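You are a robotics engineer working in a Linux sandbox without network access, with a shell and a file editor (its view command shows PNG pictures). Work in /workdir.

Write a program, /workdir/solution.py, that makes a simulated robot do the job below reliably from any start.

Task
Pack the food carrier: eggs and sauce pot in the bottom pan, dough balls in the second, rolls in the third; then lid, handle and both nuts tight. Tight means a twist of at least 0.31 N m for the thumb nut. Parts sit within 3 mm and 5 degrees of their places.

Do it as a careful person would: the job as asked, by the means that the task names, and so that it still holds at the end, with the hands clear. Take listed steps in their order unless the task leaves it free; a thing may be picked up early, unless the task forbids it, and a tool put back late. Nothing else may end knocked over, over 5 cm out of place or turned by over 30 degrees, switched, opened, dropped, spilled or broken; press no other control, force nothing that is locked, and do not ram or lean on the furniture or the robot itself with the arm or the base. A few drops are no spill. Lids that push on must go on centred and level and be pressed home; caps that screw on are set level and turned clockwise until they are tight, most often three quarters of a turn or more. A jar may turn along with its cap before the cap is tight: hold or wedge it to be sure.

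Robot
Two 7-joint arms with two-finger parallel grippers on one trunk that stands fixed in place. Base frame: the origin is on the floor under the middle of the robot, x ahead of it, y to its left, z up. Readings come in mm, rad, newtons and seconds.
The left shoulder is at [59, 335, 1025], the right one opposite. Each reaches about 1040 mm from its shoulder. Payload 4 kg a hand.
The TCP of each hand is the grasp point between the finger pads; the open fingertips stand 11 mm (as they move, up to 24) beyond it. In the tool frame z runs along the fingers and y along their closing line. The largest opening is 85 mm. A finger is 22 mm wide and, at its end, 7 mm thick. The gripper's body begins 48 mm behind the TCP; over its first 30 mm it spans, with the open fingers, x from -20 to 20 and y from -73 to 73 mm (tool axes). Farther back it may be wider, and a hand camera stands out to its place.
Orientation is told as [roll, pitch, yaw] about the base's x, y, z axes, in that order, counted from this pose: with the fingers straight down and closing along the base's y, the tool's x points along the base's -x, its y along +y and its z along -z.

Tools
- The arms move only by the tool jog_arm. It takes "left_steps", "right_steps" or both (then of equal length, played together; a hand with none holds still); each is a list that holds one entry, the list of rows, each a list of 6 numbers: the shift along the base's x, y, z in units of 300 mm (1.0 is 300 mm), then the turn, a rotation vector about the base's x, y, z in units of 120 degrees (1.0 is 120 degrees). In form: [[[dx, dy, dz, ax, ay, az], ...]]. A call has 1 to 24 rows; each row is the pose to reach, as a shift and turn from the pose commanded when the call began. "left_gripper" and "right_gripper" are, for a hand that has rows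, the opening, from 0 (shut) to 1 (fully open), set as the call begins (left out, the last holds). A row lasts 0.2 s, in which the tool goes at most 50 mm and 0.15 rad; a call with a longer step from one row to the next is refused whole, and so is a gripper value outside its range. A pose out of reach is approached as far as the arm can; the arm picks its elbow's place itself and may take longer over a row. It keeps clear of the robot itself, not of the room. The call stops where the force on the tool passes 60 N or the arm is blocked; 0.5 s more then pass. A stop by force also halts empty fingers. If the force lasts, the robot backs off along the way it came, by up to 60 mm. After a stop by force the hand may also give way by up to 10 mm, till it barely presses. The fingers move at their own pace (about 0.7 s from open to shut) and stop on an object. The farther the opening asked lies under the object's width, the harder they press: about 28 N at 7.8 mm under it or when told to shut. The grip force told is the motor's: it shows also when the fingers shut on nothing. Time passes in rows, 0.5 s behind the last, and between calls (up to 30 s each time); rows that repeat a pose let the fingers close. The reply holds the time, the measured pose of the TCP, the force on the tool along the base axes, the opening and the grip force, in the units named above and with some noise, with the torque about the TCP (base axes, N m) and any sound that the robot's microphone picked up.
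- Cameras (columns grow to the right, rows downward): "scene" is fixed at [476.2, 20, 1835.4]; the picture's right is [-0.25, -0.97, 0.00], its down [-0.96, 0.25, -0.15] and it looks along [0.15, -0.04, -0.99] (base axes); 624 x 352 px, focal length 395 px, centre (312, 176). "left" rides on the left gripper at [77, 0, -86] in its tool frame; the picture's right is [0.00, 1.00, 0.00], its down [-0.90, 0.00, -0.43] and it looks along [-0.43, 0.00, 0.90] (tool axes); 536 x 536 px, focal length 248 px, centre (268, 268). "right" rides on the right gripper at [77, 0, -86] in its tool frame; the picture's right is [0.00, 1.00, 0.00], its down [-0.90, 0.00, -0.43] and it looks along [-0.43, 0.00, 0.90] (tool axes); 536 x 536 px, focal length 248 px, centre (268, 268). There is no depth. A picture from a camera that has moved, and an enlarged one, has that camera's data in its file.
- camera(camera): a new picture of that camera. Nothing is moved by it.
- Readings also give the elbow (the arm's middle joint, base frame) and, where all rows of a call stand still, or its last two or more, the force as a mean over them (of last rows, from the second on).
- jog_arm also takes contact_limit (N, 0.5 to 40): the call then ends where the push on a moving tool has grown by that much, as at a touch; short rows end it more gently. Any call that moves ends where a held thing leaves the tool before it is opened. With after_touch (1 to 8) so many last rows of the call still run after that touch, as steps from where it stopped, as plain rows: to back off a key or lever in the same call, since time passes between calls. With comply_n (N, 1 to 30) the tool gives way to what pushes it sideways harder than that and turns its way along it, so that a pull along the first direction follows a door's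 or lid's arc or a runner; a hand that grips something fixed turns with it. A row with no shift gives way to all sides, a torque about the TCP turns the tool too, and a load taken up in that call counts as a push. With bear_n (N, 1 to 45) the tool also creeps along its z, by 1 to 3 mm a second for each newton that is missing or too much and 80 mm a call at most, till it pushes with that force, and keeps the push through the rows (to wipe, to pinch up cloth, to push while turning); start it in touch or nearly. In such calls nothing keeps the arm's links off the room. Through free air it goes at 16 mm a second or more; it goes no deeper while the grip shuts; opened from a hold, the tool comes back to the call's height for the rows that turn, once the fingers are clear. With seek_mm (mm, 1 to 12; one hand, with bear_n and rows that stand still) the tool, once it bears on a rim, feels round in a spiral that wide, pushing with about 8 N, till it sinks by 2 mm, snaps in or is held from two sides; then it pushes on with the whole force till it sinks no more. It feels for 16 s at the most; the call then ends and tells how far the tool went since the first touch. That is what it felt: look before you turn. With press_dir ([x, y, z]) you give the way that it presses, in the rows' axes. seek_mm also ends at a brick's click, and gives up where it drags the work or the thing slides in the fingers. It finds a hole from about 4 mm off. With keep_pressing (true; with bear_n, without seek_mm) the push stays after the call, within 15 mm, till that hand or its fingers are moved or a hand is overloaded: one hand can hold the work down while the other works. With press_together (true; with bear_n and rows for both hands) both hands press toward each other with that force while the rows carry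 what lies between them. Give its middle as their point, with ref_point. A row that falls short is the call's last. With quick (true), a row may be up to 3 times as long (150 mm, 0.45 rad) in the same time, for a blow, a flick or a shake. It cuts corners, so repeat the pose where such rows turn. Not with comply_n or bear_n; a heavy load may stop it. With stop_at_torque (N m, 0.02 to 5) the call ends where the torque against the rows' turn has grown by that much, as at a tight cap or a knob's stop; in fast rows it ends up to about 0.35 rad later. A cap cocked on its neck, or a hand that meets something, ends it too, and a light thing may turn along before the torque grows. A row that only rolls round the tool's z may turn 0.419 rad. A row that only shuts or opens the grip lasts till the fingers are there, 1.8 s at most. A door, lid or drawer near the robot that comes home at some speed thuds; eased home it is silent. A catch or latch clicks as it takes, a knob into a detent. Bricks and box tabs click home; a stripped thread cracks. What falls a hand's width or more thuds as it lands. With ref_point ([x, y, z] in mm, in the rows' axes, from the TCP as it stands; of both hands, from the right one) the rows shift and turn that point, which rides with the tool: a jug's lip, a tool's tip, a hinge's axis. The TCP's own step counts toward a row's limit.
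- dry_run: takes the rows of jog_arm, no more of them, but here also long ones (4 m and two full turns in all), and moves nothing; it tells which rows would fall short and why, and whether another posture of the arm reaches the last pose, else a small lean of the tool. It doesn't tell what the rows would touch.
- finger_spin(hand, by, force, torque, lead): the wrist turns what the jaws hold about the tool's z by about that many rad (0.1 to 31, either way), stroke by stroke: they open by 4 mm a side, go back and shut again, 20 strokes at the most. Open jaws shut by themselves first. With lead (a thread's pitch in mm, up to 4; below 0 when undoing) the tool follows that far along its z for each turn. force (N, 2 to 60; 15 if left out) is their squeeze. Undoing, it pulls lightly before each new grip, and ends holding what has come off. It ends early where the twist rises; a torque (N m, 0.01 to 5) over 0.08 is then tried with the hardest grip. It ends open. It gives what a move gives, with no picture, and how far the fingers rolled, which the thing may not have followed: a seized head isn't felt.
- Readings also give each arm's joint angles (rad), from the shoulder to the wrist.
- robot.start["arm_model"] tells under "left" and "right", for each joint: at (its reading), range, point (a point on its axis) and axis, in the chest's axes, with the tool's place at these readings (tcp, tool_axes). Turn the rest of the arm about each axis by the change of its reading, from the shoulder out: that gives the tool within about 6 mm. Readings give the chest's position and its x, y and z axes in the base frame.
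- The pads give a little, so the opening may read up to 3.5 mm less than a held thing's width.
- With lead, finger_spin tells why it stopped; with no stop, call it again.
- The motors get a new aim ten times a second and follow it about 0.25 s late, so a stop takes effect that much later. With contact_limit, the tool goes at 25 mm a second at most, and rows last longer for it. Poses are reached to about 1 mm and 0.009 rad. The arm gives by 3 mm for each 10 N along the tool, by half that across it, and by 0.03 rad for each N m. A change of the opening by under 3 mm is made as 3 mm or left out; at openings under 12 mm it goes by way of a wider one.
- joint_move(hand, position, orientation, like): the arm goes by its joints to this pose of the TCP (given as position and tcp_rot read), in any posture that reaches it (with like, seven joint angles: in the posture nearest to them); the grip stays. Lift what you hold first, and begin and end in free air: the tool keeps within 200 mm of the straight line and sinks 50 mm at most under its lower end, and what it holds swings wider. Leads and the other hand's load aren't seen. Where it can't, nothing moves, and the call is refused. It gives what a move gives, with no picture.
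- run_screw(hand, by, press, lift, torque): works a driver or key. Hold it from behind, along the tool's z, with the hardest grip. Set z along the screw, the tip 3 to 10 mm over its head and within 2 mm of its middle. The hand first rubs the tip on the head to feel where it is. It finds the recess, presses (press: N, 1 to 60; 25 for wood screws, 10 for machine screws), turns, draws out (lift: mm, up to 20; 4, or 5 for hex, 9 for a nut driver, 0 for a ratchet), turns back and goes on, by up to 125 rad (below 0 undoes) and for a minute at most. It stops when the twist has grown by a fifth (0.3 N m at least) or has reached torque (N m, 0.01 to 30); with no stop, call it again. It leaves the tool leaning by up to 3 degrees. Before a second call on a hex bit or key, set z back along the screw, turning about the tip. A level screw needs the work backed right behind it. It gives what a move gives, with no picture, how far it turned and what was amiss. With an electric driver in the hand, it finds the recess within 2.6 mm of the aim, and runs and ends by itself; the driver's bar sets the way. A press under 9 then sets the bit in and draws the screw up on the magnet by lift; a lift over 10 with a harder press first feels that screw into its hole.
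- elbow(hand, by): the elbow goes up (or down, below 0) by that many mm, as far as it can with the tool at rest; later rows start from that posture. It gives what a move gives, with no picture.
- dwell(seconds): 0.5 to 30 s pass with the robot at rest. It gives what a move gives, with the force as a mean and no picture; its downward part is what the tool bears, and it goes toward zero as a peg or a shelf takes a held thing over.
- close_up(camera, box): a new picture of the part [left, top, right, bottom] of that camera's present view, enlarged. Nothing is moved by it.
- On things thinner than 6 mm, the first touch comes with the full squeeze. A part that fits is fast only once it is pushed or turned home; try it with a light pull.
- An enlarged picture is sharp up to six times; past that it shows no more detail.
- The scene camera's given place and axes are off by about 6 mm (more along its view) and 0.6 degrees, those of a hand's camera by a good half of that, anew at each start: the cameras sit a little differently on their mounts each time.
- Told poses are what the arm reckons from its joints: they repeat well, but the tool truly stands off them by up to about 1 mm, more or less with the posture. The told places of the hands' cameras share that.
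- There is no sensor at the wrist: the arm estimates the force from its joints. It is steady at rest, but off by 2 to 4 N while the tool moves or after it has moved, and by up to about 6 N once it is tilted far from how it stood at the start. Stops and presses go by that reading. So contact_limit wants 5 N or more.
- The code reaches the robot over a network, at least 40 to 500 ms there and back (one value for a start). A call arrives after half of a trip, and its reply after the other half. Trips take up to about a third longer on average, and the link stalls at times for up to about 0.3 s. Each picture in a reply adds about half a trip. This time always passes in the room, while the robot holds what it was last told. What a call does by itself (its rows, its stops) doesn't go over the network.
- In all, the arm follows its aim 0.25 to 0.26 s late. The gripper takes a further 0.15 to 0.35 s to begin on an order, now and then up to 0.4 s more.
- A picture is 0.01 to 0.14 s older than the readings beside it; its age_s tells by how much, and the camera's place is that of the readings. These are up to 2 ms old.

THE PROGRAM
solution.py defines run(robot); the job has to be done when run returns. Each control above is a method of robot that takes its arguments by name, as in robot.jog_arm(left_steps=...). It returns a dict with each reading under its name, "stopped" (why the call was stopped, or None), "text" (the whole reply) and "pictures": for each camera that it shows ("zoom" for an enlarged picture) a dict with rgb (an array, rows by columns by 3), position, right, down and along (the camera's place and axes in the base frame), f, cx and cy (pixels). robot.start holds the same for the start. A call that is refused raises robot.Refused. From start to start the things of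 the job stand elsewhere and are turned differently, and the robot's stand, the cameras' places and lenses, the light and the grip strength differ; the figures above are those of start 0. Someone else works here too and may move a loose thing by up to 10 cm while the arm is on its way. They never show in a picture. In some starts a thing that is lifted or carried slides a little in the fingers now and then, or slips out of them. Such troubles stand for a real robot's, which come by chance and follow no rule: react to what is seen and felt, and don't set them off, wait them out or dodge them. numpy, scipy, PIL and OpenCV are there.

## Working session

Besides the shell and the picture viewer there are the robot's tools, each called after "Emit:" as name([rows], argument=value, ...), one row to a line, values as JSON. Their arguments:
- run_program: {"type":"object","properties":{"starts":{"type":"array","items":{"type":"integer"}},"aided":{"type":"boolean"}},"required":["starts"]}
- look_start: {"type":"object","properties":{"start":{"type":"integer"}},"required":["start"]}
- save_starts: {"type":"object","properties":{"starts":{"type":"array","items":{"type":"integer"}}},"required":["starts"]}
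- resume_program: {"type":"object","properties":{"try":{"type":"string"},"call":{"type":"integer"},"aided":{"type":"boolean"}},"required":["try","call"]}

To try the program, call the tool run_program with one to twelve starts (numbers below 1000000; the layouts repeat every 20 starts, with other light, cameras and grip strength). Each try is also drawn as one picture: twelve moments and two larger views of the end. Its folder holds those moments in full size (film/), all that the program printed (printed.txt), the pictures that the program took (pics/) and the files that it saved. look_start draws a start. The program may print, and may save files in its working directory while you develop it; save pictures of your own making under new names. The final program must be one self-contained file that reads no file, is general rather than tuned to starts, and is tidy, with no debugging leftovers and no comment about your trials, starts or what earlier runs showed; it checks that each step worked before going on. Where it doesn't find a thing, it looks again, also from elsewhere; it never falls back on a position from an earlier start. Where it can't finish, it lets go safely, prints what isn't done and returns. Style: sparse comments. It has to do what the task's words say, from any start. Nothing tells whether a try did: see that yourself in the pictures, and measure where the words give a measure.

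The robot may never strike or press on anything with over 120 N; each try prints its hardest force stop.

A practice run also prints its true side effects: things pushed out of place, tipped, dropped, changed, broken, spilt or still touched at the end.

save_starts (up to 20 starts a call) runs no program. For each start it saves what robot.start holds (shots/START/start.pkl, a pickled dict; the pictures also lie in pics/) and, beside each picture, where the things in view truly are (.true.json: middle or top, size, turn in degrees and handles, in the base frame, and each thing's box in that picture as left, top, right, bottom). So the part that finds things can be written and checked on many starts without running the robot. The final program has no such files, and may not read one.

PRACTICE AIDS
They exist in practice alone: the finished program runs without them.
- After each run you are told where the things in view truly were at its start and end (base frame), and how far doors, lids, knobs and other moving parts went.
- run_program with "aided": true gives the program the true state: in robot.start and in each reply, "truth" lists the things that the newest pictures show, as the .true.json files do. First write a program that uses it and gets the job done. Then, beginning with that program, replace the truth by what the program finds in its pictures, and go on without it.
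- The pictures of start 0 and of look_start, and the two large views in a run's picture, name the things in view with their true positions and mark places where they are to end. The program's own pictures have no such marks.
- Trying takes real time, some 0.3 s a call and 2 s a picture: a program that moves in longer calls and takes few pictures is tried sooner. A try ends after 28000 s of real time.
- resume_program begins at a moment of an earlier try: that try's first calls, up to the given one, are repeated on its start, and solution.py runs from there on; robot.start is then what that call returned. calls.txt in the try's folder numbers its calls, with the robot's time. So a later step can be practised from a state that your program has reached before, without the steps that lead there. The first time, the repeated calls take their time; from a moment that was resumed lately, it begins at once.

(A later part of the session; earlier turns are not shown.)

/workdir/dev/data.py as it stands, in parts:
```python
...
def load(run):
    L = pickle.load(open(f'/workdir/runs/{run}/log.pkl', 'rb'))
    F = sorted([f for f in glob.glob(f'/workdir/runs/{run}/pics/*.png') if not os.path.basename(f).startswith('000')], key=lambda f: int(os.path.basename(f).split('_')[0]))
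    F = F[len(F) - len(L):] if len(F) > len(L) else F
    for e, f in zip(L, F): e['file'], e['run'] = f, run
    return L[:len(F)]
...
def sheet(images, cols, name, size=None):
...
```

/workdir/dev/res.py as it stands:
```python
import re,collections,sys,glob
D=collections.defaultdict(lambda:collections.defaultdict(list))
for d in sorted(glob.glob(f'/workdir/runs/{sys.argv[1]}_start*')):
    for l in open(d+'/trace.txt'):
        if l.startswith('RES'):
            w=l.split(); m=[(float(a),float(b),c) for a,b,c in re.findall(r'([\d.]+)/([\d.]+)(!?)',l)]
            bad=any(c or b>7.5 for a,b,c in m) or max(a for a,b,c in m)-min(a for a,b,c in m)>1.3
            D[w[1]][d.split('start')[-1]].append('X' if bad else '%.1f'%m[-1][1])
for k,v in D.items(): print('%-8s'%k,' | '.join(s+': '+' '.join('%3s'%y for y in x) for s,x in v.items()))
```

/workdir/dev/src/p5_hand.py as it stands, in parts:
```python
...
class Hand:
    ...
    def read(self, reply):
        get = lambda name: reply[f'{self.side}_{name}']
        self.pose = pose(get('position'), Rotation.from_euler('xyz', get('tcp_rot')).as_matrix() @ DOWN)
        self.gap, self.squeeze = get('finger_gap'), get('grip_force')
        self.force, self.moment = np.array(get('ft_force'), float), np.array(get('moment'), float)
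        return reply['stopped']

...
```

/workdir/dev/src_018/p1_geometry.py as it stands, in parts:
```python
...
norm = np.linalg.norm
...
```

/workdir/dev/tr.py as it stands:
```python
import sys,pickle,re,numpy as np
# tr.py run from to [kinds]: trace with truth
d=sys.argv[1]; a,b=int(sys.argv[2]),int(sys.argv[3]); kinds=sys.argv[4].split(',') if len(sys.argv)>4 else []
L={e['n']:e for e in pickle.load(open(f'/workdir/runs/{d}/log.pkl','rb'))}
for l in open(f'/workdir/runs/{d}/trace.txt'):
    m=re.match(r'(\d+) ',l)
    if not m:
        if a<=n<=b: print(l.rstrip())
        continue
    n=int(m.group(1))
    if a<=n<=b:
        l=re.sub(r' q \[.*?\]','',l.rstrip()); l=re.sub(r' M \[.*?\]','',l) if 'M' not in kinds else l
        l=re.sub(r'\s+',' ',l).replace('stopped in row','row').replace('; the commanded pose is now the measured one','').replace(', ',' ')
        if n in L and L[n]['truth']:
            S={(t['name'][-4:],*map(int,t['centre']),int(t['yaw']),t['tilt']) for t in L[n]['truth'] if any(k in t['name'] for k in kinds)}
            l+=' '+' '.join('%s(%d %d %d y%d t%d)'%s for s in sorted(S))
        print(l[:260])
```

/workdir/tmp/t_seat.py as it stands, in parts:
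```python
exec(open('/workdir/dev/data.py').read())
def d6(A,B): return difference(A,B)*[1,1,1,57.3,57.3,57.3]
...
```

```bash
cd /workdir; python3 dev/tr.py 023_start2 545 690 "nut,M" | grep -v "dwe" | cut -c1-200 | tail -42; grep "dwe" runs/023_start2/trace.txt | sed -E 's/.* M \[([^]]*)\].*/\1/' | awk -F', ' '{printf "%s ", $3; if (NR%10==0) print ""}'
```

```text
559 953.7 jog l tighten/stroke/take_nut/set_gap 1 p [784.7 131.0 955.4] [ 0.2 30.1 117.6] F [0.4 -0.1 0.6] M [0.0 -0.05 -0.15] gap 38.0 0.1
560 958.5 jog l tighten/stroke/take_nut 21 p [780.5 119.8 957.7] [ -0.1 29.8 -158.2] F [1.1 0.7 -0.5] M [-0.16 -0.11 -0.04] gap 38.0 0.1
561 959.8 jog l tighten/stroke/take_nut/set_gap 1 p [780.4 119.7 957.6] [ -0.1 29.8 -158.1] F [0.4 -0.1 1.2] M [-0.1 -0.04 0.0] gap 28.7 28.4
562 962.7 jog l tighten/stroke/swing 11 p [782.9 131.6 957.2] [ -0.3 29.9 127.1] F [1.3 -0.1 0.2] M [0.11 -0.04 -0.07] gap 29.3 29.1
563 None close_up left tighten/stroke/see_nut/look  nut(788 123 937 y-84 t0)  nut(791 -43 937 y-111 t0)
564 966.0 jog r tighten/stroke/swing 11 p [783.3 -39.7 956.1] [ 0.3 29.8 159.9] F [0.9 2.7 2.9] M [-0.33 0.22 0.13] gap 29.9 28.8
565 None close_up right tighten/stroke/see_nut/look  nut(788 123 937 y-84 t0)  nut(791 -43 937 y-112 t0)
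566 967.8 jog r tighten/stroke/take_nut/set_gap 1 p [783.4 -39.2 956.3] [ -0.1 29.5 159.5] F [1.2 3.6 2.5] M [-0.36 0.19 -0.22] gap 38.0 0.0
567 970.7 jog r tighten/stroke/take_nut 11 p [786.7 -50.9 956.0] [ 0.1 30.3 -126.3] F [0.4 2.2 1.3] M [-0.25 0.15 -0.01] gap 38.0 0.1
568 972.0 jog r tighten/stroke/take_nut/set_gap 1 p [785.9 -50.0 955.9] [ -0.2 30.3 -126.4] F [-0.5 2.7 0.9] M [-0.11 0.21 0.09] gap 28.7 28.7
569 973.2 jog l tighten/stroke/take_nut/set_gap 1 p [782.7 131.6 957.4] [ -0.2 30. 127. ] F [-1.8 0.1 -0.1] M [0.01 -0.32 0.04] gap 38.0 0.1
570 976.2 jog l tighten/stroke/take_nut 11 p [781.1 119.7 955.6] [ 0.5 30. -158.7] F [0.1 -2.6 0.9] M [0.31 0.04 0.13] gap 38.0 0.1
571 977.5 jog l tighten/stroke/take_nut/set_gap 1 p [780.7 120.2 955.7] [ 0.4 30. -158.7] F [-0.9 -1.0 0.2] M [0.13 0.05 0.09] gap 28.7 28.9
572 980.3 jog l tighten/stroke/swing 11 p [784.1 130.0 955.6] [ 0.1 30.3 126.1] F [0.1 -1.7 -2.3] M [-0.05 -0.61 -0.13] gap 28.7 28.6
573 None close_up left tighten/stroke/see_nut/look  nut(788 123 937 y-84 t0)  nut(791 -43 937 y-111 t0)
574 983.7 jog r tighten/stroke/swing 11 p [783.4 -40.0 955.9] [ 0.3 30.4 159.3] F [0.8 5.7 2.6] M [-0.27 0.13 0.13] gap 29.9 28.8
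575 None close_up right tighten/stroke/see_nut/look  nut(788 123 937 y-84 t0)  nut(791 -43 937 y-112 t0)
576 985.4 jog r tighten/stroke/take_nut/set_gap 1 p [783.6 -40.0 955.9] [ 0.2 30.3 158.7] F [0.5 3.2 2.1] M [-0.23 0.17 -0.09] gap 38.0 0.0
577 988.3 jog r tighten/stroke/take_nut 11 p [786.4 -51.2 955.7] [ -0.3 30. -126.9] F [1.1 2.4 0.7] M [-0.19 0.16 0.14] gap 38.0 0.1
578 989.7 jog r tighten/stroke/take_nut/set_gap 1 p [785.9 -50.6 955.8] [ -0.4 30. -126.6] F [-2.0 2.4 1.6] M [-0.3 0.13 0.21] gap 28.7 28.5
579 991.1 jog l tighten/twist_borne/take_nut/set_gap 1 p [784.2 130.9 956.0] [ 0.1 29.9 126.5] F [0.2 -0.5 -0.1] M [-0.03 -0.08 -0.13] gap 38.0 0.1
580 994.1 jog l tighten/twist_borne/take_nut 11 p [781.8 128.6 956.1] [ 0.1 29.7 141.3] F [-0.7 -1.6 -0.6] M [0.13 -0.27 0.02] gap 38.0 0.0
581 995.5 jog l tighten/twist_borne/take_nut/set_gap 1 p [782.1 129.1 956.3] [ 0.1 29.6 141.3] F [-0.9 0.5 -0.8] M [-0.03 -0.06 0.05] gap 29.9 28.9
592 1008.4 jog l tighten/twist_borne/swing 2 p [782.7 129.0 956.0] [ 0.2 30. 136.9] F [-0.1 1.9 -2.0] M [-0.06 -0.35 0.05] gap 29.9 28.8
603 1021.3 jog l tighten/twist_borne/swing 2 p [783.0 129.9 956.1] [ 0. 29.9 131.7] F [0.7 1.7 0.6] M [-0.41 0.03 -0.15] gap 29.6 28.7
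614 1034.2 jog l tighten/twist_borne/swing 2 p [783.5 130.2 956.1] [ -0.3 29.9 126.4] F [-0.2 0.2 -0.2] M [-0.2 -0.24 -0.09] gap 28.7 28.6
625 None close_up left tighten/twist_borne/see_nut/look  nut(788 123 937 y-82 t0)  nut(792 -43 937 y-108 t0)
626 1047.9 jog r tighten/twist_borne/take_nut/set_gap 1 p [786.4 -50.7 955.6] [ -0.5 30. -126.9] F [0.7 2.7 1.2] M [-0.3 0.25 0.19] gap 38.3 0.1
627 1049.0 jog r tighten/twist_borne/take_nut 2 p [786.4 -50.4 956.5] [ 0.4 30.1 -126.5] F [0.6 2.1 0.8] M [-0.15 0.06 0.21] gap 38.3 0.1
628 1050.5 jog r tighten/twist_borne/take_nut/set_gap 1 p [786.4 -50.5 956.2] [ 0.2 30.1 -126.1] F [-0.6 0.9 2.5] M [-0.07 0.14 0.1] gap 28.4 28.6
639 1063.3 jog r tighten/twist_borne/swing 2 p [786.5 -49.2 956.2] [ 0.5 30.3 -130.5] F [4.8 3.3 1.7] M [-0.29 0.06 0.64] gap 28.1 28.7
650 1076.2 jog r tighten/twist_borne/swing 2 p [785.8 -48.8 956.0] [ 0.3 30.5 -135.4] F [3.5 2.9 2.3] M [0.14 -0.07 0.53] gap 28.1 28.6
661 1089.1 jog r tighten/twist_borne/swing 2 p [785.4 -48.2 956.1] [ 0.4 30.2 -140.2] F [2.0 3.2 3.0] M [-0.35 0.07 0.61] gap 28.4 28.6
672 None close_up right tighten/twist_borne/see_nut/look  nut(788 122 937 y-79 t0)  nut(791 -44 937 y-115 t0)
673 1102.6 jog l tighten/set_gap 1 p [783.3 129.9 955.8] [ -0.1 30. 126.5] F [1.3 -0.9 -1.5] M [-0.06 0.12 -0.18] gap 38.0 0.0
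674 1103.9 jog r tighten/set_gap 1 p [785.2 -48.1 955.9] [ 0.5 30.1 -141.1] F [0.9 3.2 1.7] M [-0.27 0.03 0.0] gap 38.3 0.1
675 1105.4 jog l tighten/back_off 4 p [768.4 150.0 999.6] [ -0.2 30.1 126.5] F [1.6 -1.4 -0.1] M [0.06 0.01 -0.11] gap 38.0 0.0
676 1106.9 jog r tighten/back_off 4 p [764.8 -64.3 998.8] [ 0.4 30.1 -141.2] F [0.8 3.0 1.4] M [-0.25 0.26 -0.12] gap 38.3 0.1
677 1107.7 jog l withdraw/free_hands/set_gap 1 p [768.6 150.2 999.4] [ -0.2 30. 126.5] F [0.2 -0.6 0.5] M [0.02 -0.1 -0.07] gap 38.0 0.1
678 1108.7 jog r withdraw/free_hands/set_gap 1 p [764.9 -63.9 999.1] [ 0.4 30.1 -141.1] F [0.6 3.1 1.1] M [-0.26 0.24 -0.15] gap 38.3 0.1
679 1112.1 jog l withdraw/travel 10 p [540.3 268.1 1009.9] [ 0.4 25.5 179.9] F [0.7 1.2 0.9] M [-0.19 0.17 -0.07] gap 85.3 0.2
680 1115.4 jog r withdraw/travel 10 p [540.1 -268.0 1010.0] [ 0.1 25.4 179.9] F [0.7 4.1 1.4] M [-0.38 0.27 -0.21] gap 85.3 0.0
0.14 0.23 0.19 0.01 0.06 0.08 0.07 0.07 0.05 0.02 
0.05 0.08 0.07 0.12 0.12 -0.02 0.0 -0.03 0.04 0.06 
0.03 0.2 0.0 0.04 0.07 0.11 -0.06 0.04 0.13 0.16 
0.0 0.06 0.05 0.16 0.16 0.15 0.07 0.01 0.01 -0.05 
-0.05 0.06 -0.02 0.05 0.02 0.02 0.1 0.08 -0.01 -0.01 
0.4 0.41 0.46 0.39 0.36 0.14 0.4 0.37 0.29 0.15 
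0.44 0.3 0.14 0.43 0.33 0.33 0.18 0.38 0.1 0.35 
0.33 0.32 0.37 0.11 0.15 0.16 0.36 0.36 0.15 0.36 
```

```bash
cd /workdir; ls -l --time-style=full-iso solution.py runs/023_start*/film.png runs/022_start7/film.png runs/021*/film.png runs/020*/film.png runs/019*/film.png runs/018*/film.png | awk '{print $7,$9}' | cut -c1-8,19- | paste -sd' '; ls -l --time-style=full-iso runs/023_start2/pics | sed -n '2p;5p;$p'; for r in runs/023_start*; do echo $r max $(grep -E "set_gap" $r/trace.txt | grep -E "stack_pan|put_lid" | sed -E 's/.* gap ([0-9.]+) ([0-9.]+).*/\1\/\2/' | awk -F/ '$2>10' | paste -sd' ') "| food" $(grep -E "pack/pick/(set_gap|rise)" $r/trace.txt | sed -E 's/.* gap ([0-9.]+) ([0-9.]+).*/\1\/\2/' | head -18| paste -sd' '); done; cat dev/x_soft.py
```

```text
00:00:00 runs/018_start1/film.png 00:00:00 runs/018_start2/film.png 00:00:00 runs/018_start3/film.png 00:00:00 runs/018_start4/film.png 00:00:00 runs/018_start5/film.png 00:00:00 runs/018_start6/film.png 00:00:00 runs/019_start1/film.png 00:00:00 runs/019_start2/film.png 00:00:00 runs/019_start4/film.png 00:00:00 runs/019_start5/film.png 00:00:00 runs/019_start6/film.png 00:00:00 runs/019_start7/film.png 00:00:00 runs/019_start8/film.png 00:00:00 runs/019_start9/film.png 00:00:00 runs/020_start1/film.png 00:00:00 runs/020_start6/film.png 00:00:00 runs/020_start9/film.png 00:00:00 runs/021_start1/film.png 00:00:00 runs/021_start6/film.png 00:00:00 runs/021_start9/film.png 00:00:00 runs/022_start7/film.png 00:00:00 runs/023_start1/film.png 00:00:00 runs/023_start2/film.png 00:00:00 runs/023_start3/film.png 00:00:00 runs/023_start4/film.png 00:00:00 runs/023_start5/film.png 00:00:00 runs/023_start6/film.png 00:59:46 solution.py
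-rw-r--r-- 1 agent agent    189 1970-01-01 00:00:00.000000000 +0000 000_left.json
-rw-r--r-- 1 agent agent 460396 1970-01-01 00:00:00.000000000 +0000 000_right.png
-rw-r--r-- 1 agent agent 441627 1970-01-01 00:00:00.000000000 +0000 728_zoom.png
runs/023_start1 max 4.8/23.9 4.8/24.2 23.7/26.3 | food 41.6/19.0 41.6/18.6 41.6/15.3 41.6/15.2 41.6/15.4 41.6/15.4 36.1/5.5 36.1/5.1 37.3/4.1 37.3/4.6 36.8/7.7 36.1/0.1 37.3/0.6 37.3/1.1 62.1/6.0 60.7/2.4 60.7/3.4 60.7/3.1
runs/023_start2 max 4.9/26.9 4.9/26.6 0.0/19.3 23.5/29.0 23.5/29.0 | food 41.5/16.4 41.5/16.8 41.5/13.8 41.5/13.9 41.5/13.2 41.5/13.9 38.0/4.2 38.0/3.1 38.3/4.0 38.3/3.3 37.7/4.1 37.7/4.1 62.1/3.1 61.5/2.9 62.1/3.7 61.5/2.8
runs/023_start3 max 4.8/29.0 4.8/28.4 23.5/30.7 | food 41.7/17.9 41.7/18.2 41.7/14.8 41.7/14.6 41.7/14.4 41.7/15.1 38.1/4.0 38.1/3.2 38.1/4.4 38.1/3.4 38.1/3.9 38.1/3.5 61.3/4.6 61.3/2.8 61.3/4.4 62.4/6.9
runs/023_start4 max 4.8/28.6 4.8/28.3 23.7/30.8 | food 41.6/17.6 41.6/17.7 41.6/15.2 41.6/14.8 41.6/14.6 41.6/14.6 38.1/3.2 37.6/3.6 38.1/3.6 38.1/3.8 38.4/3.6 38.4/3.1 61.1/3.9 61.1/3.3 61.1/3.7 61.1/2.8
runs/023_start5 max 4.8/37.9 4.8/37.7 23.2/39.0 | food 41.6/22.8 41.6/23.2 41.2/22.8 41.2/22.6 41.2/23.1 41.2/23.3 37.6/4.1 37.6/4.1 37.6/4.3 37.6/3.7 37.6/4.0 37.6/4.2 60.4/0.0 60.4/1.2 60.8/4.0 60.8/3.5
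runs/023_start6 max 4.9/27.7 | food 41.6/17.4 41.6/16.9 41.6/17.0 41.6/16.8 41.6/16.8 41.6/17.7 38.0/3.7 38.0/3.5 36.0/8.3 39.6/8.8 37.6/0.1 36.7/0.0 36.7/1.1 64.4/0.1 64.8/0.1 36.4/0.1 64.1/0.0 64.1/0.0


def soft_test(robot):
    job = Job(robot)
    for hand in job.hands:
        hand.unfold()
    job.survey()
    hand = job.hands[1]
    def grip(pitch, height, deep, width, aside=3):
        axes = aim(0, pitch)
        return pose(height * UP + axes @ [aside, 0, deep - fingertip(width)], axes)
    def cycle(thing, name, pitch=25, height=17.5, deep=6, ask=35, wide=58, turn=0, speed=2, width=41):
        hand.look(thing.place, 4)
        t = min([t for t in truths(type('V', (), dict(truth=STATE['truth']))) if t.kind == thing.kind], key=lambda t: norm(t.place - thing.place))
        thing.pose = at_height(t.pose, 728)
        yaw = 180 + wrap(thing.yaw, 90) + turn
        T = upright(thing.place, yaw) @ grip(pitch, height, deep, width)
        hand.move(at_height(T, hand.place[2]), gap=wide)
        hand.move(T, step=12, rest=1)
        out = []
        def rec(stop):
            out.append('%.1f/%.1f%s' % (hand.gap, hand.squeeze, '!' if stop else ''))
        rec(hand.jog([np.r_[0, 0, speed * k, 0, 0, 0] for k in range(1, 7)], ask))
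        for k in range(2):
            rec(hand.jog([np.zeros(6)]))
        hand.look(thing.place, 4)
        t = min([t for t in truths(type('V', (), dict(truth=STATE['truth']))) if t.kind == thing.kind], key=lambda t: norm(t.place - thing.place))
        up = t.place[2] - 728
        out.append('lag %.1f' % (hand.place[2] - T[2, 3] - up))
        hand.follow([shifted(hand.pose, -max(up - 3, 0) * UP)], step=8)
        hand.set_gap(wide)
        hand.follow([shifted(T, 38 * UP)], step=20)
        trace('RES', name, STATE['calls'], *out)
    for k, thing in enumerate(job.all('ball') + job.all('roll')):
        job.travel(hand, upright(thing.place + 45 * UP, 180) @ grip(25, 19, 6, 41), 60)
        for rep in range(5 if k < 3 else 4):
            if k < 3:
                cycle(thing, 'b35')
                cycle(thing, 'b35fast', speed=3.5, height=16.5)
            else:
                cycle(thing, 'r60', ask=60, wide=85, width=62, height=15)
                cycle(thing, 'r58', ask=58, wide=85, width=62, height=14, speed=3.5)
    job.travel(hand, hand.station)


_run = soft_test
```

```bash
cd /workdir; for r in 019 020 021; do echo == $r; python3 dev/res.py $r; done; grep -h RES runs/020_start1/trace.txt | cut -c5-110 | head -34; grep -h RES runs/021_start6/trace.txt | cut -c5-90| head -30
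```

```text
== 019
ball     1: 4.7   X 1.5 1.6   X   X   X 1.1 1.4   X 0.0   X 3.6 4.2   X   X 1.2   X | 2: 2.1   X 2.1 1.9   X 2.3   X 2.0 2.6   X 1.5 2.2 1.5 2.6   X 2.5 1.9   X | 4: 2.0   X 2.0 2.3   X 2.1   X 2.0 2.6   X 2.3 2.9 2.0 1.9   X   X 2.0   X | 5: 2.9   X 1.5 3.0   X 2.6   X   X 2.7   X 1.6 1.8 2.2 3.3   X 1.5 2.1   X | 6:   X   X 1.9 0.8   X   X   X 0.4 1.5   X 1.2 1.5   X 2.7   X 1.6 1.9   X | 7: 2.3   X 2.0 2.0   X 2.0   X 1.1 2.8   X 1.6 1.6 1.8 2.2   X 2.5 1.6   X | 8: 2.4   X 1.2 2.4   X 2.5   X 2.1 2.3   X 2.2 3.0 2.2 2.7   X 2.5 1.6   X | 9: 2.4   X 1.5   X   X   X   X   X 1.9   X 2.8   X 2.1   X   X 1.5 2.3   X
roll     1:   X   X 1.7   X 2.2 1.8   X 1.8   X   X 2.4   X 2.1   X 2.7 2.2   X 2.5   X 2.1 | 2: 2.4   X 2.2   X 2.4 2.5   X 1.8   X 2.4 2.6   X 2.2   X 2.2 2.4   X 1.9   X 2.5 | 4: 2.2   X 1.9   X 2.8 2.2   X 1.8   X 2.3 2.8   X 2.5   X 2.4 2.4   X 2.0   X 2.7 | 5: 2.0   X 2.6   X 2.6 2.4   X 3.1   X 2.7 2.6   X 2.1   X 2.2 2.5   X 2.6   X 3.0 | 6: 2.7   X 2.3   X 2.0 1.9   X 2.3   X 2.5 2.8   X 2.4   X 3.0 2.6   X 2.7   X 2.4 | 7: 2.5   X 2.3   X 2.1 2.5   X 3.0   X 2.3 2.8   X 2.5   X 2.8 2.5   X 1.9   X 2.4 | 8: 2.0   X 2.9   X 2.2 2.2   X 2.6   X 2.8 2.6   X 2.1   X 1.9 2.3   X 2.5   X 2.9 | 9: 2.8   X 2.9   X 2.6 2.4   X 2.1   X 2.7 2.2   X 2.5   X 2.6 2.1   X 2.6   X 2.2
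== 020
burst    1:   X 1.6 1.9 | 6:   X   X 0.4 | 9: 1.3 2.2 0.7
base     1: 1.7 0.2 1.3 0.1 1.5 | 6: 0.8 0.2   X 0.9 1.4 | 9:   X   X 1.1 1.4   X
tip      1:   X 0.2 1.2 0.1 1.3 | 6: 0.4 0.1 0.7 0.6 1.6 | 9: 0.5 0.7 0.9 0.0 0.3
high     1: 0.2 0.2   X 0.1   X | 6: 0.1 0.0 0.3 0.4   X | 9: 0.0 1.3 0.6   X 1.2
low      1:   X 0.3 1.1 0.0 1.4 | 6: 0.8 0.0   X 0.8 1.3 | 9: 0.3 0.4   X 1.0 1.8
diag     1: 1.4 0.6   X 0.8   X | 6:   X 1.0 1.7   X 0.8 | 9:   X 0.1 1.5 0.0 1.6
flat     1:   X 0.2 1.0 0.1 0.9 | 6: 0.3 0.3   X 1.3 1.0 | 9:   X   X 1.4   X   X
rise     1: 0.6 0.0 1.0 0.1 1.2 | 6: 0.4 0.1   X 0.4 1.2 | 9: 0.8 1.0   X 0.9 0.4
edge     1: 0.2 0.1 1.4 0.1 1.0 | 6: 0.2 0.4   X   X 1.2 | 9: 0.1 0.5   X 0.5   X
cross    1: 0.6   X 0.7 0.7 0.7 | 6: 1.0 1.1 1.8 0.8 0.9 | 9: 0.4 0.2 0.8 1.3 0.2
deep     1: 0.1 0.2   X 0.1 1.2 | 6: 0.0 0.0   X   X 2.0 | 9: 0.6 1.5 0.7   X 0.5
firm     1:   X   X   X 0.8   X | 6: 3.9 2.6 2.7 3.4   X | 9: 3.6   X 3.2 3.2 3.1
firmer   1: 2.8   X 1.9   X 6.3 | 6: 4.1 3.8 5.1 4.4 2.5 | 9: 5.7 2.3 5.3 5.6 5.4
== 021
b35      1:   X 1.3   X 2.4   X 4.9 3.1 1.7   X 1.7   X   X 1.4 1.4 0.7 | 6: 5.9 5.2 4.7 4.0   X 4.5 5.1 5.1 3.5 3.8 4.4 5.0   X 2.0 1.7 | 9: 4.7 3.9 4.6 4.0 4.3 4.5 5.2 4.3 5.1   X 5.2 4.6 5.2 4.8 5.1
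b35fast  1: 1.3   X   X   X   X   X 0.7 1.9   X   X   X 1.2 1.7   X   X | 6: 5.1 4.8   X 3.8 4.0 4.9 3.7 5.5 4.0 3.4 5.4 3.7 0.2 2.7 2.4 | 9:   X   X 4.3 4.2 4.4 5.5   X 4.2 5.2   X 5.2 4.0 4.7 4.7 5.3
r60      1:   X 3.4 3.6   X   X 3.7   X   X | 6: 3.2 3.0 2.6 2.9 2.3 2.2 3.1 2.8 | 9: 2.7 2.7 3.1 2.7 2.5 2.6 3.3 2.7
r58      1: 3.3 4.5   X 5.1 4.2   X   X 3.1 | 6: 3.9 4.0 3.9 4.4 3.2 3.9 4.2 3.9 | 9: 4.4 5.1 3.8 4.7 4.8 4.3 3.8 4.5
burst 20 42.1/0.6! 42.1/0.9 42.1/1.2
burst 33 41.6/1.9 41.6/1.0 41.6/1.6
burst 46 40.7/0.9 40.7/1.4 40.7/1.9
base 54 40.7/1.3 40.5/1.3 40.5/1.7
tip 62 41.2/0.2! 41.6/0.7 41.6/0.2
high 70 41.6/0.2 41.6/0.4 41.6/0.2
low 78 50.8/1.4! 41.6/0.6 41.6/0.2
diag 86 42.1/2.4 41.6/1.8 41.6/1.4
flat 94 41.2/0.7! 41.6/0.4 41.6/0.3
rise 102 42.1/0.9 42.1/0.3 41.6/0.6
edge 110 41.2/0.2 41.2/0.4 41.2/0.2
cross 118 41.2/0.9 41.2/0.8 41.2/0.6
deep 126 41.6/0.5 41.2/0.2 41.6/0.1
firm 134 37.3/2.0! 36.8/1.6 36.8/1.6
firmer 142 35.2/2.4 35.2/2.9 35.2/2.8
base 150 40.7/0.0 40.7/0.0 40.7/0.2
tip 158 40.7/0.1 40.7/0.1 40.7/0.2
high 166 40.7/0.1 40.7/0.0 40.7/0.2
low 174 40.7/0.1 40.7/0.9 40.7/0.3
diag 182 41.6/1.9 41.2/1.0 41.2/0.6
flat 190 41.2/0.0 41.2/0.1 41.2/0.2
rise 198 41.2/0.1 41.2/0.2 41.2/0.0
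edge 206 41.2/0.0 41.2/0.1 41.2/0.1
cross 214 40.7/0.1! 41.2/0.5 41.2/1.5
deep 222 41.2/0.1 41.2/0.1 41.2/0.2
firm 230 36.8/1.3! 36.8/1.4 36.8/1.0
firmer 238 32.0/18.8 35.2/6.7! 34.7/0.7!
base 247 41.6/2.0 41.6/1.4 41.6/1.3
tip 255 40.5/0.7 40.5/1.4 40.5/1.2
high 263 41.6/0.0! 41.6/0.9 41.6/0.4
low 271 41.6/1.7 41.6/1.5 41.6/1.1
diag 279 42.1/1.2! 42.1/0.8 42.1/0.7
flat 287 41.2/0.9 41.2/0.3 41.2/1.0
rise 295 40.5/1.7 40.5/1.1 40.5/1.0
b35 17 36.7/5.2 36.7/5.6 36.7/5.9 lag 4.2
b35fast 27 37.3/4.9 37.3/4.9 37.3/5.1 lag 4.4
b35 37 36.7/5.0 36.7/4.8 36.7/5.2 lag 5.4
b35fast 47 37.3/4.1 37.3/4.1 37.3/4.8 lag 5.3
b35 57 37.3/5.1 37.3/5.1 37.3/4.7 lag 2.7
b35fast 67 35.6/0.0! 35.3/0.0 35.3/0.1 lag 21.8
b35 77 36.4/3.7 36.4/4.3 36.4/4.0 lag 3.0
b35fast 87 36.7/4.6 36.7/3.8 36.7/3.8 lag 6.7
b35 97 36.4/1.6 36.7/6.1! 36.0/3.0 lag 12.0
b35fast 107 36.7/4.5 36.7/4.2 36.7/4.0 lag 5.6
b35 118 37.3/5.1 37.3/4.6 37.3/4.5 lag 2.4
b35fast 128 36.7/5.0 36.7/5.2 36.7/4.9 lag 5.3
b35 138 36.7/5.1 36.7/4.8 36.7/5.1 lag 5.9
b35fast 148 37.3/5.0 37.3/4.3 37.3/3.7 lag 5.2
b35 158 37.3/4.9 37.3/5.0 37.3/5.1 lag 3.0
b35fast 168 36.7/5.0 36.7/4.9 36.7/5.5 lag 4.6
b35 178 37.3/3.4 37.3/3.8 37.3/3.5 lag 2.0
b35fast 188 36.0/3.5 36.4/3.3 36.4/4.0 lag 3.3
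b35 198 36.4/3.6 36.4/3.4 36.4/3.8 lag 1.4
b35fast 208 36.4/3.5 36.4/3.3 36.4/3.4 lag 3.6
b35 219 37.3/5.0 37.3/4.4 37.3/4.4 lag 2.5
b35fast 229 36.7/4.5 36.7/4.7 36.7/5.4 lag 5.9
b35 239 36.7/5.2 36.7/5.2 36.7/5.0 lag 4.0
b35fast 249 36.7/3.9 36.7/3.6 36.7/3.7 lag 5.8
b35 259 35.6/12.2 35.3/0.0! 35.3/0.1 lag 11.8
b35fast 269 35.6/1.3 35.6/0.9 35.6/0.2 lag 4.3
b35 279 34.7/1.9 34.7/2.2 34.7/2.0 lag 6.9
b35fast 289 35.3/2.5 35.3/2.8 35.3/2.7 lag 6.9
b35 299 35.6/2.0 35.6/1.7 35.6/1.7 lag 4.3
b35fast 309 35.6/2.1 35.6/1.7 35.6/2.4 lag 4.0
```

```bash
cd /workdir; grep -h RES runs/021_start1/trace.txt | cut -c5-90| head -46; grep -h RES runs/019_start1/trace.txt | cut -c5-170 | head -18
```

```text
b35 17 35.2/0.1! 35.2/0.0 35.2/0.1 lag 12.1
b35fast 27 34.5/1.1 34.5/0.9 34.5/1.3 lag 4.8
b35 37 34.7/1.8 34.7/0.9 34.7/1.3 lag 2.9
b35fast 47 35.2/0.0! 35.2/0.1 35.2/0.2 lag 20.5
b35 57 35.6/0.1! 35.2/0.5 35.2/0.4 lag 10.7
b35fast 67 38.9/0.1! 34.7/0.1 34.7/0.1 lag 22.3
b35 77 36.1/2.2 36.1/1.6 36.1/2.4 lag 4.9
b35fast 87 34.5/0.1! 34.5/0.0 34.5/0.0 lag 23.1
b35 97 35.6/0.1! 35.6/0.1 35.6/0.1 lag 13.5
b35fast 107 40.5/2.5! 34.7/0.1 34.7/0.0 lag 22.4
b35 118 36.8/5.0 36.8/5.3 36.8/4.9 lag 2.7
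b35fast 128 33.6/17.1 35.2/0.0! 35.2/0.1 lag 20.9
b35 138 34.5/3.1 34.5/3.4 34.5/3.1 lag 1.9
b35fast 148 35.2/1.1 35.2/1.0 35.2/0.7 lag 4.9
b35 158 34.5/1.3 34.5/1.5 34.5/1.7 lag 2.1
b35fast 168 34.5/1.2 34.5/1.3 34.5/1.9 lag 4.9
b35 178 35.2/0.0! 35.2/0.1 35.2/0.0 lag 11.4
b35fast 188 35.2/0.0! 35.2/0.0 35.2/0.1 lag 20.6
b35 198 34.5/1.2 34.5/1.5 34.5/1.7 lag 0.9
b35fast 208 44.4/0.1! 35.2/0.8 35.2/0.6 lag 22.3
b35 219 44.4/0.1 36.1/2.5! 35.2/1.6 lag 10.7
b35fast 229 35.6/0.1! 35.6/0.1 35.6/0.1 lag 19.2
b35 239 34.7/0.1! 35.2/0.9 35.2/0.7 lag 11.2
b35fast 249 35.2/1.1 35.2/1.7 35.2/1.2 lag 5.2
b35 259 35.6/1.7 35.6/1.1 35.6/1.4 lag 2.7
b35fast 269 34.7/1.6 34.7/1.0 34.7/1.7 lag 6.4
b35 279 35.2/0.9 35.2/1.1 35.2/1.4 lag 3.5
b35fast 289 34.7/0.0! 34.7/0.0 34.7/0.2 lag 22.2
b35 299 35.6/1.0 35.6/0.9 35.6/0.7 lag 4.8
b35fast 309 35.2/0.0! 35.2/0.1 35.2/0.0 lag 22.9
r60 320 61.2/0.9! 61.2/1.3 61.2/1.7 lag 12.1
r58 330 60.0/3.2 59.6/2.8 60.0/3.3 lag 5.9
r60 340 59.1/3.3 59.1/3.9 59.1/3.4 lag 4.0
r58 350 57.5/5.1 57.5/4.9 57.5/4.5 lag 8.0
r60 360 59.1/3.9 59.1/3.2 59.1/3.6 lag 5.3
r58 370 59.1/2.3 58.0/0.6! 58.4/1.2 lag 20.8
r60 380 61.2/1.2! 61.2/1.5 61.2/0.9 lag 12.3
r58 390 58.0/4.7 58.0/3.8 58.0/5.1 lag 8.4
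r60 401 61.6/6.8! 61.2/1.6! 61.2/1.5 lag 12.2
r58 411 59.1/4.1 59.1/4.4 59.1/4.2 lag 7.2
r60 421 59.1/3.1 59.1/3.6 59.1/3.7 lag 5.1
r58 431 68.1/0.0! 58.4/3.1 58.0/1.3 lag 20.1
r60 441 60.7/4.4! 60.0/2.5 60.0/2.3 lag 12.3
r58 451 58.9/0.8! 58.9/0.4 58.9/0.6 lag 22.0
r60 461 61.2/1.7! 61.2/2.0 61.2/1.4 lag 12.1
r58 471 59.6/3.3 59.6/3.5 59.6/3.1 lag 7.7
ball direct 181 37.3/4.5(1.3s z+0.6) up 37.3/4.7 
ball steps 207 46.5/0.0(1.2s z-0.1) 40.0/16.8(0.9s z+0.6) 37.3/16.9(1.4s z+0.1) up 38.0/0.1 LOST
ball deep 159 38.9/2.5(1.4s z-1.1) up 38.9/1.5 
ball direct 207 38.4/3.0(1.2s z+0.5) up 38.0/1.6 
ball steps 169 46.5/0.0(1.2s z-0.1) 42.3/0.0(1.1s z+0.0) 46.0/1.2!(2.0s z+0.2) up 38.9/1.7 
ball deep 175 39.1/0.7!(2.2s z-0.3) up 39.1/0.8 
ball steps 200 46.0/0.1(1.2s z+0.2) 42.3/1.1(1.3s z+0.0) 46.0/1.7!(1.8s z+0.7) up 38.4/0.1 LOST
ball deep 175 38.0/1.9(1.6s z+0.5) up 38.0/1.1 LOST
ball direct 183 37.5/1.5(1.4s z-0.1) up 37.3/1.4 
ball steps 152 46.0/0.1(1.2s z+0.0) 42.1/0.0(1.3s z+0.0) 48.1/0.5!(1.8s z+0.3) up 37.5/0.1 LOST
ball deep 195 38.4/0.3(1.2s z+0.0) up 38.4/0.0 LOST
ball direct 182 35.6/17.0(1.2s z+0.2) up 37.5/0.0 LOST
ball deep 170 38.0/4.1(1.4s z+0.5) up 37.5/3.6 
ball direct 197 36.8/5.0(1.4s z+0.5) up 36.8/4.2 
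ball steps 168 46.5/0.0(1.2s z-0.5) 42.8/0.7(0.9s z+0.1) 36.8/5.7(1.2s z+0.1) up 36.8/4.0 
ball deep 177 39.1/1.4!(2.1s z+0.1) up 39.1/1.2 
ball direct 158 38.9/1.9(1.1s z+0.3) up 38.4/1.2 LOST
ball steps 174 46.0/0.0(1.3s z+0.9) 42.3/0.2(1.0s z+0.0) 38.0/4.7(1.0s z+0.0) up 38.0/0.1 LOST
```

```bash
cd /workdir; cat > tmp/v3.py <<'EOF'
exec(open('/workdir/dev/data.py').read())
ims=[]
for run,ns in (('021_start6',(17,97)),('021_start1',(118,138))):
    L=load(run)
    for n in ns:
        E=[e for e in L if e['n']<=n][-2:]
        for e in E:
            im=cv2.imread(e['file'])[...,::-1].copy()
            t=min([t for t in e['truth'] if 'ball' in t['name']],key=lambda t:norm(np.array(t['centre'])-e['tool'][:3,3]))
            cv2.putText(im,f"{run[-1]} {e['n']} gap{e['gap']} {t['size']} t{t['tilt']}",(5,20),0,.6,(255,255,255),2)
            ims.append(im)
sheet(ims,4,'a.png',450)
EOF
python3 tmp/v3.py
```

```text
(no output)
```

View /workdir/tmp/a.png

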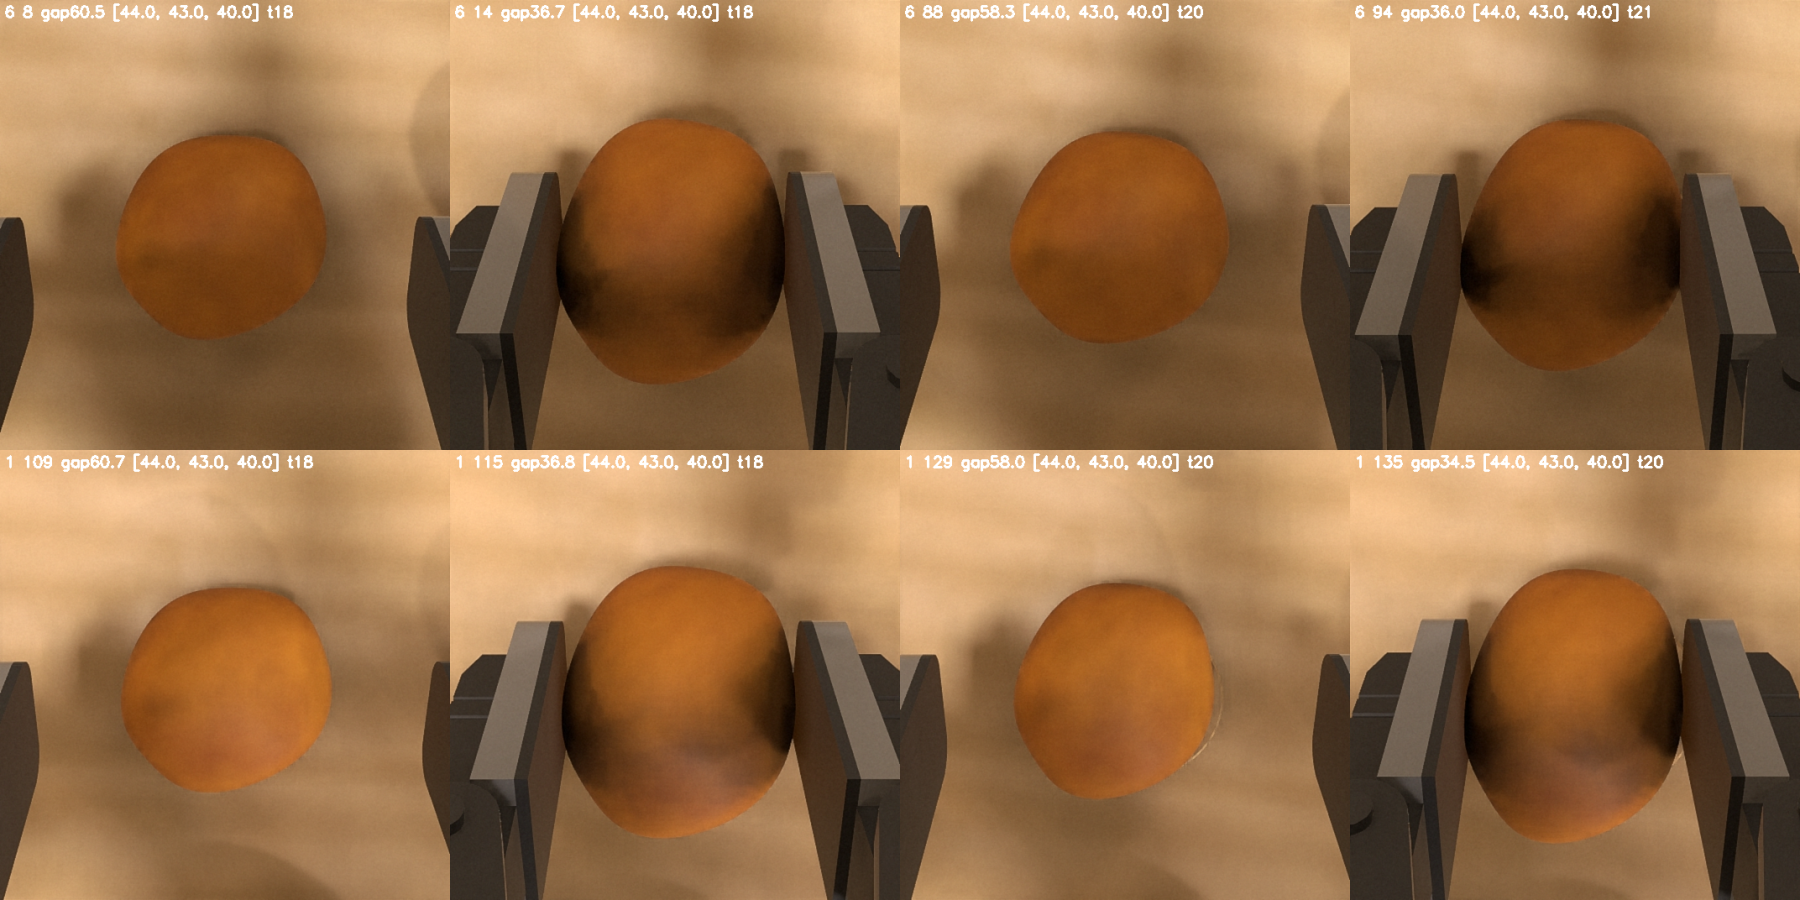

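```bash
cd /workdir; ls runs/020_start1 runs/023_start1; head -c 600 runs/020_start1/printed.txt; head -12 runs/020_start1/calls.txt; grep -h RES runs/019_start6/trace.txt runs/019_start9/trace.txt runs/019_start2/trace.txt| grep ball | cut -c10-140 | sed -E 's/ z[-+][0-9.]+//g'
```

```text
runs/020_start1:
calls.txt
film
film.png
log.pkl
pics
printed.txt
solution.py
trace.txt

runs/023_start1:
calls.txt
film
film.png
log.pkl
pics
printed.txt
solution.py
trace.txt
calls 529 time 559.8 cpu 6
1 10.8 s joint_move
2 19.9 s joint_move
3 21.7 s jog_arm
4 23.5 s jog_arm
5 23.5 s camera
6 23.7 s camera
7 26.9 s jog_arm
8 27.0 s close_up
9 27.9 s jog_arm
10 29.4 s jog_arm
11 31.5 s jog_arm
12 31.6 s close_up
direct 181 39.6/2.9(1.3s) up 38.3/1.1 LOST
steps 207 45.5/0.4(1.2s) 41.9/1.1(1.3s) 37.6/17.6(1.1s) up 38.3/0.1 LOST
deep 159 38.3/2.5(1.4s) up 38.3/1.9 
direct 207 38.3/2.0(1.2s) up 38.3/0.8 LOST
steps 169 46.1/0.0(1.2s) 41.9/0.0(1.0s) 39.2/3.0(1.0s) up 38.3/0.0 LOST
deep 175 36.7/15.8(1.5s) up 38.9/1.2 
steps 200 46.1/0.1(1.4s) 42.5/0.9(1.3s) 38.9/0.7!(1.9s) up 38.9/1.3 
deep 175 38.3/1.9(1.2s) up 38.3/0.4 LOST
direct 183 38.9/1.2(1.2s) up 38.9/1.5 
steps 152 46.4/0.1(1.2s) 42.5/0.0(1.0s) 38.3/1.1(1.4s) up 38.0/0.7 LOST
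deep 195 38.9/1.2(1.2s) up 38.9/1.2 
direct 182 38.0/1.8(1.6s) up 37.6/1.5 
deep 170 42.5/11.0!(2.2s) up 38.9/2.4 
direct 197 38.9/3.0(2.0s) up 38.9/2.7 
steps 168 46.4/0.1(1.2s) 41.2/13.2(1.1s) 39.2/2.1(1.4s) up 39.2/1.5 
deep 177 38.9/2.4(1.3s) up 38.9/1.6 
direct 158 38.0/2.2(2.2s) up 38.0/1.9 
steps 174 45.5/0.1(1.2s) 41.9/0.7(1.3s) 38.0/2.2(1.3s) up 38.0/2.7 
direct 181 39.4/2.4(1.6s) up 39.4/2.4 
steps 207 46.0/0.0(1.5s) 42.5/0.8(1.6s) 38.2/2.9(1.5s) up 38.2/2.9 
deep 159 39.4/2.5(1.5s) up 39.4/1.5 
direct 207 39.4/2.0(2.1s) up 37.4/0.1 LOST
steps 169 46.0/0.0(1.5s) 42.1/0.0(1.3s) 38.6/2.1(1.2s) up 38.6/1.1 LOST
deep 175 36.7/20.6(1.7s) up 38.2/0.5 LOST
steps 200 46.4/0.1(1.5s) 41.7/8.3(1.4s) 51.1/1.1!(0.8s) up 39.4/2.7 
deep 175 47.6/0.1!(2.3s) up 38.6/2.1 
direct 183 39.4/1.5(2.2s) up 39.4/1.9 
steps 152 46.0/0.1(1.5s) 42.1/0.5(1.6s) 37.8/2.8(1.5s) up 37.8/2.0 
deep 195 38.6/2.8(1.5s) up 38.6/2.8 
direct 182 39.4/1.9!(2.5s) up 39.4/2.5 
deep 170 39.4/2.6(1.5s) up 39.4/2.1 
direct 197 43.3/8.6!(2.8s) up 39.4/2.1 
steps 168 46.4/0.1(1.5s) 40.6/19.1(1.3s) 38.6/1.3(1.1s) up 38.6/2.3 
deep 177 39.4/1.8(2.4s) up 39.4/1.5 
direct 158 38.6/2.5(1.5s) up 38.2/2.3 
steps 174 46.0/0.1(1.5s) 42.5/0.5(1.3s) 38.2/3.0(1.4s) up 38.2/2.1 
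direct 181 39.1/2.9(1.2s) up 39.1/2.1 
steps 207 46.1/0.1(1.3s) 42.3/0.4(1.4s) 38.9/3.4(1.1s) up 38.9/3.1 
deep 159 39.7/2.3(1.5s) up 39.7/2.1 
direct 207 39.1/3.0(1.5s) up 39.1/1.9 
steps 169 45.5/0.0(1.3s) 42.0/0.7(1.4s) 39.1/2.8(1.2s) up 39.1/2.8 
deep 175 39.1/2.9(1.3s) up 39.1/2.3 
steps 200 46.4/0.1(1.2s) 35.7/8.2(2.0s) 39.7/2.3(0.9s) up 39.1/2.4 
deep 175 39.1/1.9(1.3s) up 38.9/2.0 
direct 183 39.1/3.7(1.3s) up 38.9/2.6 
steps 152 46.4/0.1(1.2s) 42.3/0.1(1.3s) 39.1/3.2(1.1s) up 38.9/1.4 
deep 195 39.7/2.3(1.5s) up 39.7/1.5 
direct 182 39.1/2.8(1.5s) up 39.1/2.2 
deep 170 39.7/1.8(1.4s) up 39.7/1.5 
direct 197 39.1/2.7(1.4s) up 39.1/2.6 
steps 168 46.1/0.0(1.3s) 42.3/0.5(1.4s) 39.1/2.4(1.3s) up 39.1/2.0 
deep 177 39.1/2.5(1.5s) up 39.1/2.5 
direct 158 38.9/2.3(1.5s) up 38.9/1.9 
steps 174 46.4/0.1(1.5s) 41.5/7.6(1.1s) 40.0/3.2!(0.8s) up 39.1/2.0 
```

```bash
cd /workdir; ls; ls dev dev/src; wc -l dev/src/*; cat dev/build.sh; cat dev/ed.py
```

```text
__pycache__
dev
pics
runs
shots
solution.py
start0
tmp
dev:
ba.py
base.py
base2.py
build.sh
calib.py
data.py
ed.py
gripmodel.py
kin.py
lint.py
mock.py
mont.py
off.py
par.sh
res.py
src
src_018
t_cam.py
t_carrier.py
t_find.py
t_held.py
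t_plan.py
t_refit.py
t_refit2.py
tr.py
x_soft.py

dev/src:
d_log.py
p1_geometry.py
p2_parts.py
p3_camera.py
p4_vision.py
p5_hand.py
p6_job.py
t4_truth.py
   90 dev/src/d_log.py
   97 dev/src/p1_geometry.py
  123 dev/src/p2_parts.py
  133 dev/src/p3_camera.py
  403 dev/src/p4_vision.py
  158 dev/src/p5_hand.py
  637 dev/src/p6_job.py
   92 dev/src/t4_truth.py
 1733 total
#!/bin/bash
# usage: build.sh truth|dev|final
cd /workdir/dev/src
case $1 in
truth) cat p1_*.py p2_*.py p3_*.py t4_truth.py p5_*.py p6_*.py d_log.py;;
dev) cat p1_*.py p2_*.py p3_*.py p4_*.py p5_*.py p6_*.py d_log.py;;
final) cat p1_*.py p2_*.py p3_*.py p4_*.py p5_*.py p6_*.py;;
esac > /workdir/solution.py
python3 -m py_compile /workdir/solution.py && wc -l /workdir/solution.py
def sub(f, pairs):
    f='/workdir/dev/src/'+f
    s=open(f).read()
    for a,b in pairs:
        if isinstance(a,tuple):
            assert s.count(a[0])==1,(a,s.count(a[0]))
            i=s.index(a[0]); j=s.index(a[1],i) if a[1] else len(s)
            s=s[:i]+b+s[j:]
        else:
            assert s.count(a)==1,(a,s.count(a))
            s=s.replace(a,b)
    open(f,'w').write(s)
```

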